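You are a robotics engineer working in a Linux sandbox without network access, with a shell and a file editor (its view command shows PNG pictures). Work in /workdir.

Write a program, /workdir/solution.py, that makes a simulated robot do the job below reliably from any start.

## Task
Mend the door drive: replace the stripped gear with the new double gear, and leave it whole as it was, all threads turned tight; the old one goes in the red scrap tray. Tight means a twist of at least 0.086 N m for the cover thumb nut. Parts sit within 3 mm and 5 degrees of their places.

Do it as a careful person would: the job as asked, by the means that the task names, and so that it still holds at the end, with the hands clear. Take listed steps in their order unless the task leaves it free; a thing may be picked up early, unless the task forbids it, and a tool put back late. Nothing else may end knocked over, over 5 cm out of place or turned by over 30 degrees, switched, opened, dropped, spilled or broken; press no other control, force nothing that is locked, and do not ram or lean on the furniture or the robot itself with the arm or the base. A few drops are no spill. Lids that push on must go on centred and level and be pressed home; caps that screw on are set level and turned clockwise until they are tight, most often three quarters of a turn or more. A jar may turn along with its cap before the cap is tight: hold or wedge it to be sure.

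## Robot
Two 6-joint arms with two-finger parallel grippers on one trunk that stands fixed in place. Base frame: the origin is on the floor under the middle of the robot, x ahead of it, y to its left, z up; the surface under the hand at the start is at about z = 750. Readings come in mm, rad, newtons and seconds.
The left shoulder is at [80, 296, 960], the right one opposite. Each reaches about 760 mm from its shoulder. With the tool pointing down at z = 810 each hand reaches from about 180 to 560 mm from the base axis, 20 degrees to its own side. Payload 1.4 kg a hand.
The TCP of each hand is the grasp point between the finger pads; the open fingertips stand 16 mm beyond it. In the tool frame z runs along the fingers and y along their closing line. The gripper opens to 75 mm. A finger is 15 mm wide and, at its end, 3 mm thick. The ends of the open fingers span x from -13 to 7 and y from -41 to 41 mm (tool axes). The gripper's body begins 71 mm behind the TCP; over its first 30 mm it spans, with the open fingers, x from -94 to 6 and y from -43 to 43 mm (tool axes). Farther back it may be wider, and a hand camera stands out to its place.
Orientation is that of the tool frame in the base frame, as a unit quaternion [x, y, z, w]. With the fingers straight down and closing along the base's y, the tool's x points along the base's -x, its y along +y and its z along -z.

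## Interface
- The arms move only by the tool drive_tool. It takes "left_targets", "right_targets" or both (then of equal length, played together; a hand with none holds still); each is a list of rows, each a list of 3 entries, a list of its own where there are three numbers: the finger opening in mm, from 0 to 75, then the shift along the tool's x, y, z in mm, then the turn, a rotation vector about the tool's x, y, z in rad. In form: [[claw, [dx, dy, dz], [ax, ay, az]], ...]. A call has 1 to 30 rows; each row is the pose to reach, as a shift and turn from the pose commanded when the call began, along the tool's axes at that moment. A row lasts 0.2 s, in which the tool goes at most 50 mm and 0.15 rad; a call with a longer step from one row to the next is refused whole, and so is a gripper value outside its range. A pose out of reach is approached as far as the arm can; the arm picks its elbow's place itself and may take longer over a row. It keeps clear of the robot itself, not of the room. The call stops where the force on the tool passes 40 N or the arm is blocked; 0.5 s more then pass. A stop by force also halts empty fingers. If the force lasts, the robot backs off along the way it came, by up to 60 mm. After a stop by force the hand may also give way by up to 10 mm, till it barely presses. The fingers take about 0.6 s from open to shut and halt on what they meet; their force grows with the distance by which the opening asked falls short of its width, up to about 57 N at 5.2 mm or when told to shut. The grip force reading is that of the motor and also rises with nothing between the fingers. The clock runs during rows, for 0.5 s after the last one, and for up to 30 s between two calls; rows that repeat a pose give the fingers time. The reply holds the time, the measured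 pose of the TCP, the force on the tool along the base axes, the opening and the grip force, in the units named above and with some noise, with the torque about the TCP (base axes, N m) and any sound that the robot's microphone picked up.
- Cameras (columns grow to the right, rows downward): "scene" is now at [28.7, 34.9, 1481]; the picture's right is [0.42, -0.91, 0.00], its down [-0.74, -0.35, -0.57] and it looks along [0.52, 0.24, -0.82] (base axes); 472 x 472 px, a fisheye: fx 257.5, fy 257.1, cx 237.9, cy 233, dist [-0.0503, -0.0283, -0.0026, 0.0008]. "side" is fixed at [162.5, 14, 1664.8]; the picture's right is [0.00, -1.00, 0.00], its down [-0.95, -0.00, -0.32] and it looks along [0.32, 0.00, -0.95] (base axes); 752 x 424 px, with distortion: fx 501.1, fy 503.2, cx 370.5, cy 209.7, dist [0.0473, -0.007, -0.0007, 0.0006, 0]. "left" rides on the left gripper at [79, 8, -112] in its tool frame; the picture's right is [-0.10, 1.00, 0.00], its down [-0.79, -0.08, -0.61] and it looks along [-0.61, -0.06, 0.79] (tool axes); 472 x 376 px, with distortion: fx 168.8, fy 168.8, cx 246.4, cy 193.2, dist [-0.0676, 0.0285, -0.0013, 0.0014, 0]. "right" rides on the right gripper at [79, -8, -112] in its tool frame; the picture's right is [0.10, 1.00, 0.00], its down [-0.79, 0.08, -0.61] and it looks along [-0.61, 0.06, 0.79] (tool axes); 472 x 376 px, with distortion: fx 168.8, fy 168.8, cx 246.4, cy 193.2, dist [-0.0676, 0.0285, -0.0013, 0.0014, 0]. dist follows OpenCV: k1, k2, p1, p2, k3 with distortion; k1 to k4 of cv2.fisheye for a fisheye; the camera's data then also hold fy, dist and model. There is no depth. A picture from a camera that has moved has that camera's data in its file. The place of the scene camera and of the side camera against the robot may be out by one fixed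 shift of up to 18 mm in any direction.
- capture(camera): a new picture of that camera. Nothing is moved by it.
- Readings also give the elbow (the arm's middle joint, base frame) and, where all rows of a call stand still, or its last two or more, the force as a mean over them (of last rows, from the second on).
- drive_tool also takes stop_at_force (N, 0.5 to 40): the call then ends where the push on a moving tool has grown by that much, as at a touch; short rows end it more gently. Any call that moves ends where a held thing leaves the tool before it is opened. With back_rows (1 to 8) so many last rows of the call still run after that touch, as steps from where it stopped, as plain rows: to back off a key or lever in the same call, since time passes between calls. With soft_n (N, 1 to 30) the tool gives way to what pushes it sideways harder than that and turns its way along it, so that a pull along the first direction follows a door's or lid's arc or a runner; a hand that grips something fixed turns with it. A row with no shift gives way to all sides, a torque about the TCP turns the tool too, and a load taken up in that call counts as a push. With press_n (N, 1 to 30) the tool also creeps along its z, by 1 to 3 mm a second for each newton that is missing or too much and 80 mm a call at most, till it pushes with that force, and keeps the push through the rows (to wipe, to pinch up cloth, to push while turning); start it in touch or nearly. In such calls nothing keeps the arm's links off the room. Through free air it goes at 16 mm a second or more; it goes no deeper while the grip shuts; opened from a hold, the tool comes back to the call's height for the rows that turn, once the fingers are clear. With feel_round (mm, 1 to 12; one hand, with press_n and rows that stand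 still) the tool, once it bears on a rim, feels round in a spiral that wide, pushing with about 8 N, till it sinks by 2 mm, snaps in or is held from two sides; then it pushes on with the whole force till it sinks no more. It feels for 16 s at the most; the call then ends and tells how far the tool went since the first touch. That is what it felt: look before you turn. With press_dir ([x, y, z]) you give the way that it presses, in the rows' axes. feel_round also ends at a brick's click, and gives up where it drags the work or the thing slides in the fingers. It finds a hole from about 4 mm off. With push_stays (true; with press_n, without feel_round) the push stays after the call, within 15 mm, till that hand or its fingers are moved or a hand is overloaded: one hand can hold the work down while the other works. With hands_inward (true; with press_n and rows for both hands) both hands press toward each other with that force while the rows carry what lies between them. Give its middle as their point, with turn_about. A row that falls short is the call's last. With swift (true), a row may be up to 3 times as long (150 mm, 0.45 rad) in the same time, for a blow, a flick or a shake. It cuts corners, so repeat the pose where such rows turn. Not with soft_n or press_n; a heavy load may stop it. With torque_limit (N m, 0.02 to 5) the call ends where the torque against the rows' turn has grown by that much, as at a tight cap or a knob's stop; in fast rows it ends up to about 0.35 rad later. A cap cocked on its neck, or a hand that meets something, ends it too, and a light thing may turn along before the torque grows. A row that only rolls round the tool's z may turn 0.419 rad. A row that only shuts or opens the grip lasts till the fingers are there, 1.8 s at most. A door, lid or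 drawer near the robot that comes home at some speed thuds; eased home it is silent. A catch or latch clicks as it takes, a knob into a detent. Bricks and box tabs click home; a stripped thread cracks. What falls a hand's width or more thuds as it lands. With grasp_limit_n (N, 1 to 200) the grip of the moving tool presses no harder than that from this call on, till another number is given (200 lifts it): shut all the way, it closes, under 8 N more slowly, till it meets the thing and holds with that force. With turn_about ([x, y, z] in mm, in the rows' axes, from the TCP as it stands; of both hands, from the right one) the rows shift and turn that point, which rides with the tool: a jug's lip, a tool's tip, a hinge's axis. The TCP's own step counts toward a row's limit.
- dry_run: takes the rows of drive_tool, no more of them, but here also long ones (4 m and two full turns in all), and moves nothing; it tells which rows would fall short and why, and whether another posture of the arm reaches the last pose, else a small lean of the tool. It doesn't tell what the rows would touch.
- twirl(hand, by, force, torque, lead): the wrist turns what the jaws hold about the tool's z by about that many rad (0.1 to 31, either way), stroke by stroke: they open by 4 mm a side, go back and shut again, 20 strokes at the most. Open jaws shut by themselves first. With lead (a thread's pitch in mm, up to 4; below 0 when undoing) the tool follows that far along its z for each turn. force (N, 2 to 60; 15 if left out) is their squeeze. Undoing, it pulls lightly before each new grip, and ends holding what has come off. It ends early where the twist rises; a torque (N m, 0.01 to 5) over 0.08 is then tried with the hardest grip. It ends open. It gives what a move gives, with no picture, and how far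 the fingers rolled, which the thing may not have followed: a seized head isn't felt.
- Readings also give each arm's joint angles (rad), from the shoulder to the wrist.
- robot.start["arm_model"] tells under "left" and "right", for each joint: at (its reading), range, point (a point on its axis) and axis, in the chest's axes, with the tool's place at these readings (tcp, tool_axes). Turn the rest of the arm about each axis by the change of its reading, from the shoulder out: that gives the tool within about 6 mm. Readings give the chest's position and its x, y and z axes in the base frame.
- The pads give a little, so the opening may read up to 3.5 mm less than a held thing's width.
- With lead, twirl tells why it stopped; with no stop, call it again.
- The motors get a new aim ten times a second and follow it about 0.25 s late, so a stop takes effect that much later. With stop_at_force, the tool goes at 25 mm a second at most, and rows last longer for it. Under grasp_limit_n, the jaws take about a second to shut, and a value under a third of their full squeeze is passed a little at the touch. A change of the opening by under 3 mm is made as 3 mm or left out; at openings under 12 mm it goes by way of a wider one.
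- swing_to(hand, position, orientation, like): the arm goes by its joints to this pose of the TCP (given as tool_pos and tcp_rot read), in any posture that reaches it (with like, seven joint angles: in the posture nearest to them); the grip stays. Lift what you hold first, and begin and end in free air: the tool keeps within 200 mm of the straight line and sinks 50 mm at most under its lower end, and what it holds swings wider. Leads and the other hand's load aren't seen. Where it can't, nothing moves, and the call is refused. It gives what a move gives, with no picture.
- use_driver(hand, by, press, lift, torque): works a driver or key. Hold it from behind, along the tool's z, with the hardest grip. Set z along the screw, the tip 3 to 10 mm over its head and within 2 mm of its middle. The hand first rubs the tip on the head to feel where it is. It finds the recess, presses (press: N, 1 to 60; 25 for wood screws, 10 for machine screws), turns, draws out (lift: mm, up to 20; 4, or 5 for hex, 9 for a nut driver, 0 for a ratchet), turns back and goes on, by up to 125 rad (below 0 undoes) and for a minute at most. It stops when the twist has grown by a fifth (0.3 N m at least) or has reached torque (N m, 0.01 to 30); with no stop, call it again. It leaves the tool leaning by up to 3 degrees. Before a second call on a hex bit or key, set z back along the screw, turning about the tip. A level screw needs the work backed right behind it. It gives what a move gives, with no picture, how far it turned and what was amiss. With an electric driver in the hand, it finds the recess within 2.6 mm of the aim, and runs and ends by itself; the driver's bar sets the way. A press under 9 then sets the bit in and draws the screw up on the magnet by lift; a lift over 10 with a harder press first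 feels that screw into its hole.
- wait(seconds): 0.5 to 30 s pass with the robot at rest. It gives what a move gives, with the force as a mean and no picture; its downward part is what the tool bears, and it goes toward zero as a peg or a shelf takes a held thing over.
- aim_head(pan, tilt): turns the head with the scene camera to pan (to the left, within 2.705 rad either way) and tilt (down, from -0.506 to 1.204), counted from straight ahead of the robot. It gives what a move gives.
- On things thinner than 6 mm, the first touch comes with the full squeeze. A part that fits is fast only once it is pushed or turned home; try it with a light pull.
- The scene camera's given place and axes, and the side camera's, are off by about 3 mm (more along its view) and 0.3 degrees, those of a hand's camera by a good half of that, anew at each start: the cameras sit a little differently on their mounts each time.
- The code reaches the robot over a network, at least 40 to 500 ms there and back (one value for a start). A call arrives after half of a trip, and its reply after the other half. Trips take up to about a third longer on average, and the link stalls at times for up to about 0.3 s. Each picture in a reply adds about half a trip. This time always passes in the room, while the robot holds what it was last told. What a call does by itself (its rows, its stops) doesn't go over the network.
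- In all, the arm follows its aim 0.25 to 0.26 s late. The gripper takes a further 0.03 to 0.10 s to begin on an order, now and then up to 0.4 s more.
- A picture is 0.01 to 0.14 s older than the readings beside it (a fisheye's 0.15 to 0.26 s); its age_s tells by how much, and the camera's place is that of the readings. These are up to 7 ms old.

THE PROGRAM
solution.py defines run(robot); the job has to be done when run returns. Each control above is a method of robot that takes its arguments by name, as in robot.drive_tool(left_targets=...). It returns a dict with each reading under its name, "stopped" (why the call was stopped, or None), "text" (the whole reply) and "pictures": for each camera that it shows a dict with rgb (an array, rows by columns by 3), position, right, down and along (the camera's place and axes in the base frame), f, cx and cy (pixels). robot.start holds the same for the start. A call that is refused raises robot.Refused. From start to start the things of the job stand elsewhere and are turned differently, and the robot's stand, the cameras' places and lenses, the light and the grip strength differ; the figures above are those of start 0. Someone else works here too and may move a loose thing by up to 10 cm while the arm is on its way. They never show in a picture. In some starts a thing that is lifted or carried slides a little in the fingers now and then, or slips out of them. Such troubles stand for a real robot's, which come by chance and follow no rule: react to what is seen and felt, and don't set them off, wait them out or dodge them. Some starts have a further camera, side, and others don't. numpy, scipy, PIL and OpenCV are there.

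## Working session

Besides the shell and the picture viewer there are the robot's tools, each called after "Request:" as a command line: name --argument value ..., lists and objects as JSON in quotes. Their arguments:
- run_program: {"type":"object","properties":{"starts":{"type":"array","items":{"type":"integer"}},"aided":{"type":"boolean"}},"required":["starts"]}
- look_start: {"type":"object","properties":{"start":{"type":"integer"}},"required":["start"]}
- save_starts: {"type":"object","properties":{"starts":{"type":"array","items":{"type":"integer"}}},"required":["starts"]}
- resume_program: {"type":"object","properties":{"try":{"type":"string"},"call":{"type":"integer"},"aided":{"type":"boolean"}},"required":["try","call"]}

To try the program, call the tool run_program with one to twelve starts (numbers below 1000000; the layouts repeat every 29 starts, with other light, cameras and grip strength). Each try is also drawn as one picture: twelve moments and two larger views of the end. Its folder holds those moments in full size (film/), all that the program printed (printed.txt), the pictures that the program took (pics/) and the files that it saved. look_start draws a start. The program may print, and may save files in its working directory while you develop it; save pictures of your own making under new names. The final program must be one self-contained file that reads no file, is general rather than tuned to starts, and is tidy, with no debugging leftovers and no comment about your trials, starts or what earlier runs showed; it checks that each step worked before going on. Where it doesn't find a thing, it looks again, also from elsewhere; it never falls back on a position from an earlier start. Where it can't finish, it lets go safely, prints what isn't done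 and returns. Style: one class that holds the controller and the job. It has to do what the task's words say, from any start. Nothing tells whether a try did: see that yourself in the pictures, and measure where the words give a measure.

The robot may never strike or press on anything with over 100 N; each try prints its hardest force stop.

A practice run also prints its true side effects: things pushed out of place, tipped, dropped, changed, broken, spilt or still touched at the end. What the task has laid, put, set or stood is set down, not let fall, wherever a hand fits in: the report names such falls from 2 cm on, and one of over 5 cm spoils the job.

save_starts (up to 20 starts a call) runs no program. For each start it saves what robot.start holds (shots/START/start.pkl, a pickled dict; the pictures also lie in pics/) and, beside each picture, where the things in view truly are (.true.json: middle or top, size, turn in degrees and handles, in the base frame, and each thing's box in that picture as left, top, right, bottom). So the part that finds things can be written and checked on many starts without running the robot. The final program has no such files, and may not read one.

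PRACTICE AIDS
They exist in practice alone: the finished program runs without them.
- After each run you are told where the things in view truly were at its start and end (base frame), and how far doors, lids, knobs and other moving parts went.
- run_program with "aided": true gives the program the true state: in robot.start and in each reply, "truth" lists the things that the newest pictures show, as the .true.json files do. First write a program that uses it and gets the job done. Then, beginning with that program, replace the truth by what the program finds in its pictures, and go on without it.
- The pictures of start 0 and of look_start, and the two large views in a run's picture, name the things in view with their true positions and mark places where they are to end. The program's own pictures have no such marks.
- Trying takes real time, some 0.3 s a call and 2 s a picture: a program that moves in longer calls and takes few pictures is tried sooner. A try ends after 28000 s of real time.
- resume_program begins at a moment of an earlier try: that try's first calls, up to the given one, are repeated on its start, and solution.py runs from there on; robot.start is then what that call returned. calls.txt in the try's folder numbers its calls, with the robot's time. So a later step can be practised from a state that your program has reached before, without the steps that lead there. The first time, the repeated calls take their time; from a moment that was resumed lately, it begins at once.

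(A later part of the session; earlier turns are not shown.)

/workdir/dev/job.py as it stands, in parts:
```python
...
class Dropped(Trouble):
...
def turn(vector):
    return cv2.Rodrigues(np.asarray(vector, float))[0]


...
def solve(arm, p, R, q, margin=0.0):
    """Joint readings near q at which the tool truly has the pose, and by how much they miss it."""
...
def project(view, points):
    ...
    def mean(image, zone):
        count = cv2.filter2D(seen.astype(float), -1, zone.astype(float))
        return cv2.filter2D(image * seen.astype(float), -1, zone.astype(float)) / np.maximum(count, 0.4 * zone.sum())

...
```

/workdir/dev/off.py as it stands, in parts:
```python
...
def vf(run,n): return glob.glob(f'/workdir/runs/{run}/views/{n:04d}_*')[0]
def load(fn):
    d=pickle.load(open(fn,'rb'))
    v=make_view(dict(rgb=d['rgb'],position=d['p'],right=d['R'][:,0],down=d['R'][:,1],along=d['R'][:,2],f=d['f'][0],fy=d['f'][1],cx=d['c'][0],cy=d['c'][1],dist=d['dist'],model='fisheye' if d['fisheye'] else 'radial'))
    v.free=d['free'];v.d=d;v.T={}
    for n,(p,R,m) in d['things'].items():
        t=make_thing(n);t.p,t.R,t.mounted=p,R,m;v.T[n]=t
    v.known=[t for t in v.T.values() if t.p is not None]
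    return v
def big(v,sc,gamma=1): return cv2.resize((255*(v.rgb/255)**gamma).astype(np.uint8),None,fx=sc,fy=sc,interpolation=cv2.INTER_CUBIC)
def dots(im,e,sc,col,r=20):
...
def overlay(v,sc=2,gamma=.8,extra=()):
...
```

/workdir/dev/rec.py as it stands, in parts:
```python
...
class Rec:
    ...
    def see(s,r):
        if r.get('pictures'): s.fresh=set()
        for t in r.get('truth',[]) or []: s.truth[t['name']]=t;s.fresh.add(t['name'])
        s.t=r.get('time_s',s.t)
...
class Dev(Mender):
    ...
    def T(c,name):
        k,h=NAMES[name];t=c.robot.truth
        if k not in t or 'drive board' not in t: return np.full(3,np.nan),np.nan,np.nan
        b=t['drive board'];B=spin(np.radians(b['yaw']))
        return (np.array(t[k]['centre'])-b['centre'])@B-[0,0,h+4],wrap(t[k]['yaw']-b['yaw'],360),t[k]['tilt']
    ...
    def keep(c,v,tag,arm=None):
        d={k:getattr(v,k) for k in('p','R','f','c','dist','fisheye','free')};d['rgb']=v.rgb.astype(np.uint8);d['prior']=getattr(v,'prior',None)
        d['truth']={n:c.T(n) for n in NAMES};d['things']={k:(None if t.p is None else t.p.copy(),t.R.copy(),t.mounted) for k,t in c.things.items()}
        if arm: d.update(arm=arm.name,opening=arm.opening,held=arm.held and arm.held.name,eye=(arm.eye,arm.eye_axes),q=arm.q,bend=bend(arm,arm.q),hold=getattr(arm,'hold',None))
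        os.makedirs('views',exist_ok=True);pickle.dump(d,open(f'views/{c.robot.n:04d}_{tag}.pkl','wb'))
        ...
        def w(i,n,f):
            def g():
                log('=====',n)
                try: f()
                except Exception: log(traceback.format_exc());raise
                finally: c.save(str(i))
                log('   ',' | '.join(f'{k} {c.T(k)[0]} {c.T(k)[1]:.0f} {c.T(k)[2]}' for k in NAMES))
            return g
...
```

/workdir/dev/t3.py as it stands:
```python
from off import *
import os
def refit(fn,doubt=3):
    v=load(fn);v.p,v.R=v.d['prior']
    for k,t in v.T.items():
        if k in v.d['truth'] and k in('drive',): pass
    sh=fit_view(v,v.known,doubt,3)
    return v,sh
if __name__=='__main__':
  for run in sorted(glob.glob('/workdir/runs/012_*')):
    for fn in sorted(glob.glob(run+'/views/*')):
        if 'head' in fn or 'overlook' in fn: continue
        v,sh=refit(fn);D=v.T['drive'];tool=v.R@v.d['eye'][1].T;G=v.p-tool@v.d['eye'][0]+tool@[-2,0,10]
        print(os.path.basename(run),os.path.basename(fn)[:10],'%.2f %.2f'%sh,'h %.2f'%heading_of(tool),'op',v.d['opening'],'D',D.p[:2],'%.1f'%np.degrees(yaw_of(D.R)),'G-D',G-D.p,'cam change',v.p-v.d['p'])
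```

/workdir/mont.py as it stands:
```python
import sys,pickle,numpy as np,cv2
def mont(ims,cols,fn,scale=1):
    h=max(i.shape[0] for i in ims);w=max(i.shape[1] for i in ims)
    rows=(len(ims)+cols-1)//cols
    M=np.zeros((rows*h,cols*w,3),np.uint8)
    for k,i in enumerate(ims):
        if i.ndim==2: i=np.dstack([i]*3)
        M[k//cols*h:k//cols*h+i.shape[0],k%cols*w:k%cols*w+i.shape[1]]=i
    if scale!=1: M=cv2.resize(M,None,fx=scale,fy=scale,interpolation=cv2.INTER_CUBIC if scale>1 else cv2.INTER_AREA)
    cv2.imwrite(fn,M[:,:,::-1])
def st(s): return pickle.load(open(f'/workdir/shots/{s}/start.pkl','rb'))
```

View /workdir/v/a.png

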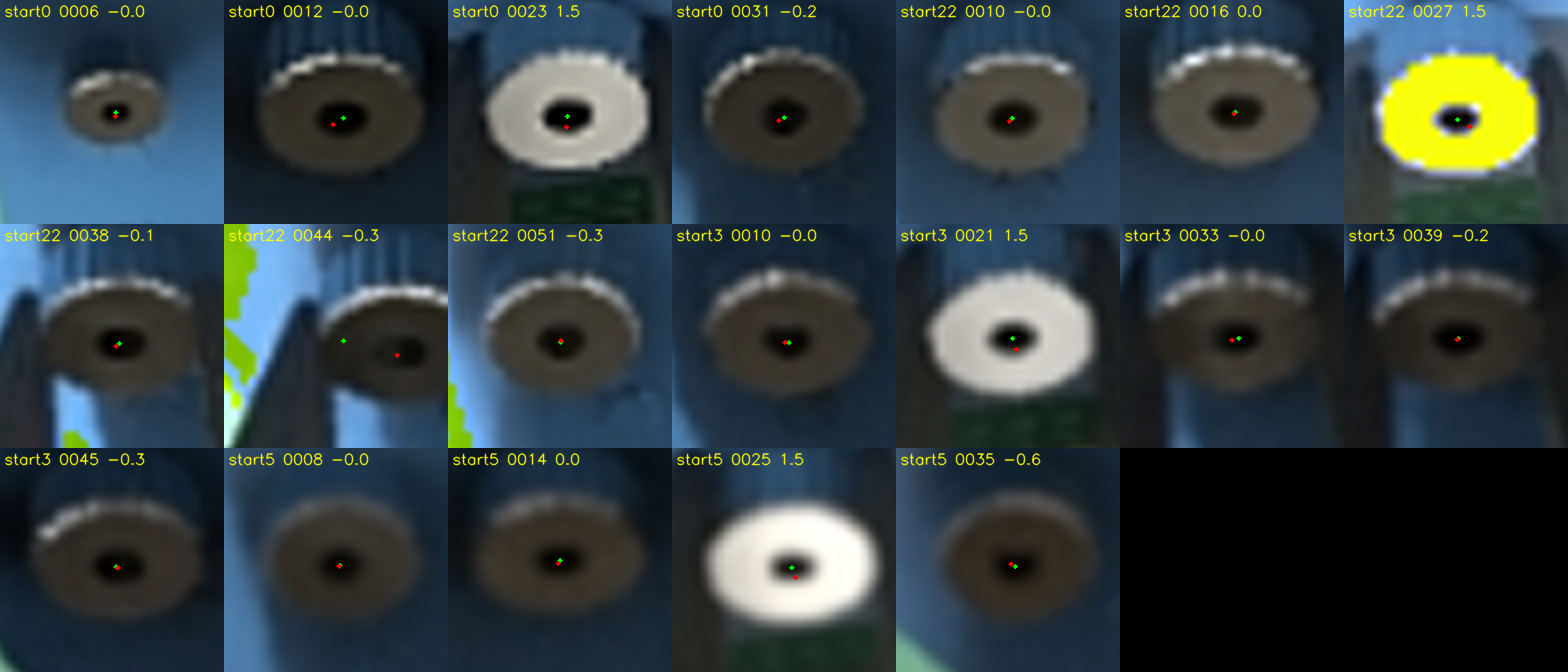

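```bash
cd /workdir/dev; sed -i 's/(255\*(v.rgb\/255)\*\*gamma)/(255*(v.rgb.clip(0,255)\/255)**gamma)/' off.py; sed -i "s/d\['rgb'\]=v.rgb.astype(np.uint8)/d['rgb']=c.robot.pic/" rec.py; sed -i "s/        if r.get('pictures'): s.fresh=set()/        if r.get('pictures'): s.fresh=set();s.pic=list(r['pictures'].values())[0]['rgb']/" rec.py
cat > t5.py <<'E'
from off import *
from scipy.optimize import least_squares
from scipy.sparse import lil_matrix
V=[SimpleNamespace(**d) for d in pickle.load(open('bund.pkl','rb'))]
names=['front','back','end','bb','bd','px','py','pz','nz','dy','f0','f1','f2','f3','bz']
def run(free,usedot=True):
    G=len(names);sc=np.array([1e-3 if n in free else 1e3 for n in names]);sc[10:14]*=100
    def res(x,split=False):
        g=dict(zip(names,x));out=[]
        for i,v in enumerate(V):
            y=x[G+6*i:G+6*i+6];w=SimpleNamespace(**vars(v));w.p,w.R=v.p0+y[:3],turn(y[3:]/100)@v.R0;w.f=v.f*(1+x[10+v.ri]/100)
            (B,e,n),(P,e2,n2)=v.F;B=B.copy();P=P.copy()
            B[:,1]+=(B[:,1]>127.5)*g['back']-(B[:,1]<-127.5)*g['front'];B[:,0]+=np.sign(B[:,0])*(abs(B[:,0])>299.5)*g['end'];B[:,2]+=g['bz']
            P[:,0]*=1+g['px']/85.8;P[:,1]*=1+g['py']/42;P[:,2]*=1+g['pz']/8.7;P+=[0,30+g['dy'],0]
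            d=(project(w,[0,30+g['dy'],80+g['nz']])-v.dot)*(3 if usedot else 1e-3)
            out.append((((project(w,B)-e)*n).sum(1)+g['bb'],((project(w,P)-e2)*n2).sum(1)+g['bd'],d,y*.01))
        return out if split else np.concatenate([np.concatenate(o) for o in out]+[x[:G]*sc])
    x0=np.zeros(G+6*len(V));o=res(x0,True);S=lil_matrix((len(res(x0)),len(x0)));k=0
    for i,a in enumerate(o):
        m=sum(map(len,a));S[k:k+m,:G]=1;S[k:k+m,G+6*i:G+6*i+6]=1;k+=m
    S[k:,:G]=1
    from scipy.optimize._numdiff import approx_derivative,group_columns
    gc=group_columns(S);x=x0
    for it in range(8):
        r=res(x);J=approx_derivative(res,x,sparsity=(S,gc),abs_step=1e-3,method='2-point').tocsr();w=1/(1+(r/.5)**2);w[-G:]=1
        H=(J.T@J.multiply(w[:,None])).toarray();x=x-np.linalg.solve(H,J.T@(w*r))
    o=res(x,True);r=res(x)
    print(' '.join(f'{n} {a:.2f}' for n,a in zip(names,x) if n in free),'| cost %.0f'%np.log1p((r/.5)**2).sum(),'rms b %.3f d %.3f'%tuple(np.sqrt(np.mean(np.concatenate([a[j] for a in o])**2)) for j in(0,1)),'dot',np.median([np.abs(a[2]) for a in o],0)/(3 if usedot else 1e-3))
    return x,o
run(['bb','bd'])
run(['bb','bd','front','back','end'])
run(['bb','bd','front','back','end','px','py','pz'])
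run(['bb','bd','front','back','end','px','py','pz','nz'])
x,o=run(['bb','bd','front','back','end','px','py','pz','nz','f0','f1','f2','f3'])
x,o=run(['bb','bd','front','back','end','px','py','pz','nz','bz'])
for v,a in zip(V,o): print(v.name,'%.1f'%v.h,a[2]/3,'%.2f %.2f'%(a[0].std(),a[1].std()))
E
python t5.py
```

```text
bb 0.05 bd -0.07 | cost 864 rms b 0.121 d 0.219 dot [0.23 0.11]
front 0.36 back -0.18 end -0.48 bb 0.06 bd -0.09 | cost 835 rms b 0.124 d 0.223 dot [0.1 0.1]
front -1.25 back -1.27 end -4.09 bb -0.45 bd -0.27 px -2.27 py -0.84 pz 1.47 | cost 803 rms b 0.099 d 0.214 dot [0.09 0.15]
front 6.18 back 3.32 end 9.94 bb -0.49 bd -0.28 px 1.62 py 1.09 pz 2.01 nz 3.82 | cost 802 rms b 0.098 d 0.214 dot [0.08 0.15]
front 4.27 back 2.39 end 5.26 bb -1.46 bd -0.77 px 0.80 py 0.87 pz 1.22 nz 1.88 f0 0.61 f1 0.85 f2 0.92 f3 0.90 | cost 777 rms b 0.090 d 0.213 dot [0.09 0.14]
front 3.72 back 1.58 end 7.64 bb 0.33 bd 0.15 px 0.65 py 0.17 pz -2.54 nz -1.69 bz -5.09 | cost 703 rms b 0.085 d 0.211 dot [0.07 0.07]
start0 0006 -0.0 [ 0.01 -0.06] 0.08 0.39
start0 0008 -0.0 [0.07 0.03] 0.07 0.20
start0 0010 -0.0 [-0.14 -0.04] 0.08 0.19
start0 0012 -0.0 [-0.02  0.08] 0.08 0.17
start0 0014 -0.0 [-0.07 -0.01] 0.07 0.15
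start0 0016 0.0 [-0.03 -0.07] 0.06 0.17
start0 0023 1.5 [-0.    0.37] 0.08 0.14
start0 0025 -0.2 [ 0.04 -0.12] 0.09 0.16
start0 0028 -0.2 [ 0.03 -0.15] 0.09 0.16
start0 0031 -0.2 [-0.03 -0.29] 0.10 0.26
start22 0006 -0.0 [ 0.73 -0.13] 0.10 0.53
start22 0008 -0.0 [ 0.02 -0.38] 0.08 0.19
start22 0010 -0.0 [0.08 0.06] 0.06 0.15
start22 0012 0.0 [0.1  0.04] 0.07 0.16
start22 0014 0.0 [0.   0.06] 0.07 0.14
start22 0016 0.0 [0.08 0.04] 0.06 0.15
start22 0018 -0.0 [ 0.05 -0.01] 0.06 0.13
start22 0020 -0.0 [ 0.11 -0.06] 0.07 0.16
start22 0027 1.5 [0.36 0.06] 0.15 0.21
start22 0034 0.0 [ 0.04 -0.03] 0.06 0.18
start22 0036 -0.0 [ 0.09 -0.03] 0.08 0.16
start22 0038 -0.1 [ 0.16 -0.06] 0.07 0.15
start22 0040 -0.1 [ 0.03 -0.07] 0.07 0.14
start22 0042 -0.2 [ 0.05 -0.04] 0.08 0.13
start22 0044 -0.3 [7.46 0.93] 0.09 0.15
start22 0045 -0.3 [ 0.4  -0.31] 0.10 0.13
start22 0048 -0.3 [-1.   -0.36] 0.07 0.12
start22 0051 -0.3 [ 0.22 -0.39] 0.08 0.13
start3 0006 -0.1 [0.13 0.07] 0.07 0.28
start3 0008 -0.0 [-0.49  0.06] 0.07 0.21
start3 0010 -0.0 [-0.11 -0.24] 0.07 0.16
start3 0012 0.0 [-0.24 -0.08] 0.07 0.16
start3 0014 0.0 [-0.02  0.05] 0.06 0.19
start3 0021 1.5 [-0.02  0.47] 0.18 0.15
start3 0024 1.5 [-0.    0.48] 0.15 0.14
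start3 0031 0.0 [0.04 0.05] 0.06 0.21
start3 0033 -0.0 [-0.5   0.05] 0.06 0.22
start3 0035 -0.1 [0.05 0.04] 0.07 0.19
start3 0037 -0.1 [-0.04 -0.02] 0.06 0.19
start3 0039 -0.2 [ 0.08 -0.03] 0.07 0.19
start3 0041 -0.3 [ 0.05 -0.1 ] 0.08 0.19
start3 0042 -0.3 [ 0.03 -0.12] 0.08 0.20
start3 0045 -0.3 [ 0.49 -0.1 ] 0.06 0.15
start3 0048 -0.3 [-0.13 -0.29] 0.08 0.18
start5 0006 -0.0 [0.04 0.05] 0.07 0.34
start5 0008 -0.0 [-0.17  0.  ] 0.08 0.18
start5 0010 -0.0 [-0.08  0.09] 0.08 0.17
start5 0012 0.0 [-0.03  0.14] 0.08 0.20
start5 0014 0.0 [0.01 0.17] 0.08 0.20
start5 0016 0.0 [0.09 0.22] 0.08 0.20
start5 0018 0.0 [-0.08  0.15] 0.08 0.21
start5 0025 1.5 [0.02 0.28] 0.08 0.14
start5 0029 -0.6 [-0.85  0.14] 0.12 0.21
start5 0032 -0.6 [-0.06  0.09] 0.10 0.24
start5 0035 -0.6 [-0.29 -0.05] 0.09 0.25
```

```bash
cd /workdir/dev; cat >> t5.py <<'E'
x,o=run(['bb','bd'])
import collections
A=collections.defaultdict(list)
for v,a in zip(V,o):
    for P,r in zip(v.F[1][0],a[1]): A[(round(v.h*2)/2 if v.h>1 or v.h<-.5 else 0,round(P[2]),int(round(P[0]/12)*12),int(round(P[1]/12)*12))].append(r)
for k in sorted(A):
    if len(A[k])>3: print(k,len(A[k]),'%.2f %.2f'%(np.mean(A[k]),np.std(A[k])))
E
sed -i 's/^run(/#run(/; s/^x,o=run(\[.bb.,.bd.,.front/#&/; s/^for v,a in zip(V,o): print/#&/' t5.py; python t5.py; cat > t1.py <<'E'
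from off import *
from t3 import refit
ims=[]
for run,n in (('012_start0',23),('012_start0',12)):
    v,_=refit(vf(run,n));im=overlay(v,5)
    ims.append(im[100:1000,500:1900])
mont(ims,1,'/workdir/v/a.png')
E
python t1.py
```

```text
bb 0.05 bd -0.07 | cost 864 rms b 0.121 d 0.219 dot [0.23 0.11]
(-0.5, 0, -84, 36) 4 0.14 0.38
(-0.5, 0, -72, 36) 6 0.11 0.28
(-0.5, 0, -72, 48) 4 0.07 0.05
(-0.5, 0, -60, 36) 6 0.41 0.34
(-0.5, 0, -48, 36) 5 0.44 0.20
(-0.5, 0, -48, 48) 6 0.44 0.22
(-0.5, 0, -36, 36) 8 0.42 0.31
(-0.5, 0, -24, 36) 6 0.43 0.20
(-0.5, 0, -24, 48) 5 0.02 0.23
(-0.5, 0, -12, 36) 7 0.14 0.12
(-0.5, 0, 0, 36) 6 0.26 0.27
(-0.5, 0, 0, 48) 5 0.16 0.24
(-0.5, 0, 12, 36) 6 0.30 0.18
(-0.5, 0, 12, 48) 4 0.25 0.14
(-0.5, 0, 24, 36) 6 0.11 0.26
(-0.5, 0, 36, 36) 6 0.08 0.19
(-0.5, 0, 36, 48) 5 0.19 0.15
(-0.5, 0, 48, 36) 6 0.26 0.23
(-0.5, 0, 48, 48) 4 0.17 0.26
(-0.5, 0, 60, 36) 7 0.45 0.23
(-0.5, 0, 60, 48) 4 0.21 0.15
(-0.5, 0, 72, 36) 6 0.49 0.21
(-0.5, 0, 72, 48) 4 0.19 0.17
(-0.5, 0, 84, 36) 4 0.27 0.09
(-0.5, 9, -84, -36) 13 0.33 0.36
(-0.5, 9, -84, -24) 12 -0.07 0.05
(-0.5, 9, -84, -12) 11 -0.05 0.06
(-0.5, 9, -84, 0) 10 -0.00 0.05
(-0.5, 9, -84, 12) 11 -0.02 0.06
(-0.5, 9, -84, 24) 10 0.10 0.07
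(-0.5, 9, -84, 36) 11 0.15 0.08
(-0.5, 9, -72, -36) 6 0.72 0.21
(-0.5, 9, 84, 24) 5 0.85 0.27
(-0.5, 9, 84, 36) 10 0.80 0.35
(0, 0, -84, -36) 154 0.07 0.15
(0, 0, -84, -24) 169 0.01 0.13
(0, 0, -84, -12) 155 0.02 0.12
(0, 0, -84, 0) 161 -0.03 0.11
(0, 0, -84, 12) 164 -0.04 0.12
(0, 0, -84, 24) 157 -0.02 0.12
(0, 0, -84, 36) 167 -0.03 0.16
(0, 2, -84, -48) 5 0.56 0.18
(0, 2, -84, -36) 9 0.28 0.19
(0, 4, -84, -48) 4 0.48 0.18
(0, 9, -84, -48) 43 0.09 0.15
(0, 9, -84, -36) 63 0.05 0.17
(0, 9, -84, 36) 67 0.02 0.32
(0, 9, -84, 48) 47 0.10 0.22
(0, 9, -72, -48) 77 0.04 0.09
(0, 9, -72, -36) 96 -0.04 0.10
(0, 9, -72, 36) 95 0.00 0.22
(0, 9, -72, 48) 63 -0.02 0.19
(0, 9, -60, -48) 48 0.09 0.11
(0, 9, -60, -36) 51 -0.02 0.10
(0, 9, -60, 36) 112 -0.00 0.16
(0, 9, -60, 48) 69 -0.04 0.15
(0, 9, -48, 36) 91 0.00 0.17
(0, 9, -48, 48) 64 -0.02 0.15
(0, 9, -36, 36) 110 -0.04 0.17
(0, 9, -36, 48) 64 -0.02 0.19
(0, 9, -24, 36) 112 -0.09 0.19
(0, 9, -24, 48) 72 -0.06 0.11
(0, 9, -12, 36) 83 -0.05 0.20
(0, 9, -12, 48) 68 -0.02 0.12
(0, 9, 0, 36) 99 -0.05 0.17
(0, 9, 0, 48) 79 -0.04 0.13
(0, 9, 12, 36) 86 -0.11 0.19
(0, 9, 12, 48) 73 -0.10 0.19
(0, 9, 24, 36) 96 -0.08 0.19
(0, 9, 24, 48) 78 -0.15 0.30
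(0, 9, 36, 36) 100 -0.12 0.22
(0, 9, 36, 48) 84 -0.12 0.33
(0, 9, 48, 36) 81 -0.13 0.37
(0, 9, 48, 48) 53 -0.16 0.42
(0, 9, 60, 36) 85 -0.03 0.17
(0, 9, 60, 48) 46 0.02 0.17
(0, 9, 72, 36) 64 0.07 0.14
(0, 9, 72, 48) 35 0.08 0.09
(0, 9, 84, 24) 6 0.07 0.11
(0, 9, 84, 36) 79 0.22 0.17
(0, 9, 84, 48) 10 0.20 0.07
(1.5, 0, -84, -48) 4 0.02 0.20
(1.5, 0, -84, -36) 10 -0.01 0.21
(1.5, 0, -72, -48) 5 -0.10 0.13
(1.5, 0, -72, -36) 11 -0.00 0.08
(1.5, 0, -60, -36) 6 0.03 0.06
(1.5, 0, -24, -48) 5 -0.02 0.06
(1.5, 0, -24, -36) 15 -0.03 0.11
(1.5, 0, -12, -36) 12 -0.06 0.07
(1.5, 0, 0, -48) 4 -0.05 0.05
(1.5, 0, 0, -36) 15 -0.05 0.06
(1.5, 0, 12, -36) 13 -0.03 0.10
(1.5, 0, 24, -36) 15 0.08 0.06
(1.5, 0, 36, -48) 4 0.01 0.06
(1.5, 0, 36, -36) 13 0.04 0.07
(1.5, 0, 48, -36) 12 0.09 0.09
(1.5, 0, 60, -48) 4 0.10 0.03
(1.5, 0, 60, -36) 16 0.14 0.08
(1.5, 0, 72, -48) 5 0.09 0.09
(1.5, 0, 72, -36) 10 0.12 0.08
(1.5, 0, 84, -36) 10 0.20 0.11
(1.5, 9, -84, -36) 20 0.01 0.11
(1.5, 9, -84, -24) 15 -0.06 0.09
(1.5, 9, -84, -12) 16 -0.07 0.10
(1.5, 9, 84, -36) 20 0.05 0.08
(1.5, 9, 84, -24) 15 -0.04 0.05
(1.5, 9, 84, -12) 4 -0.09 0.07
```

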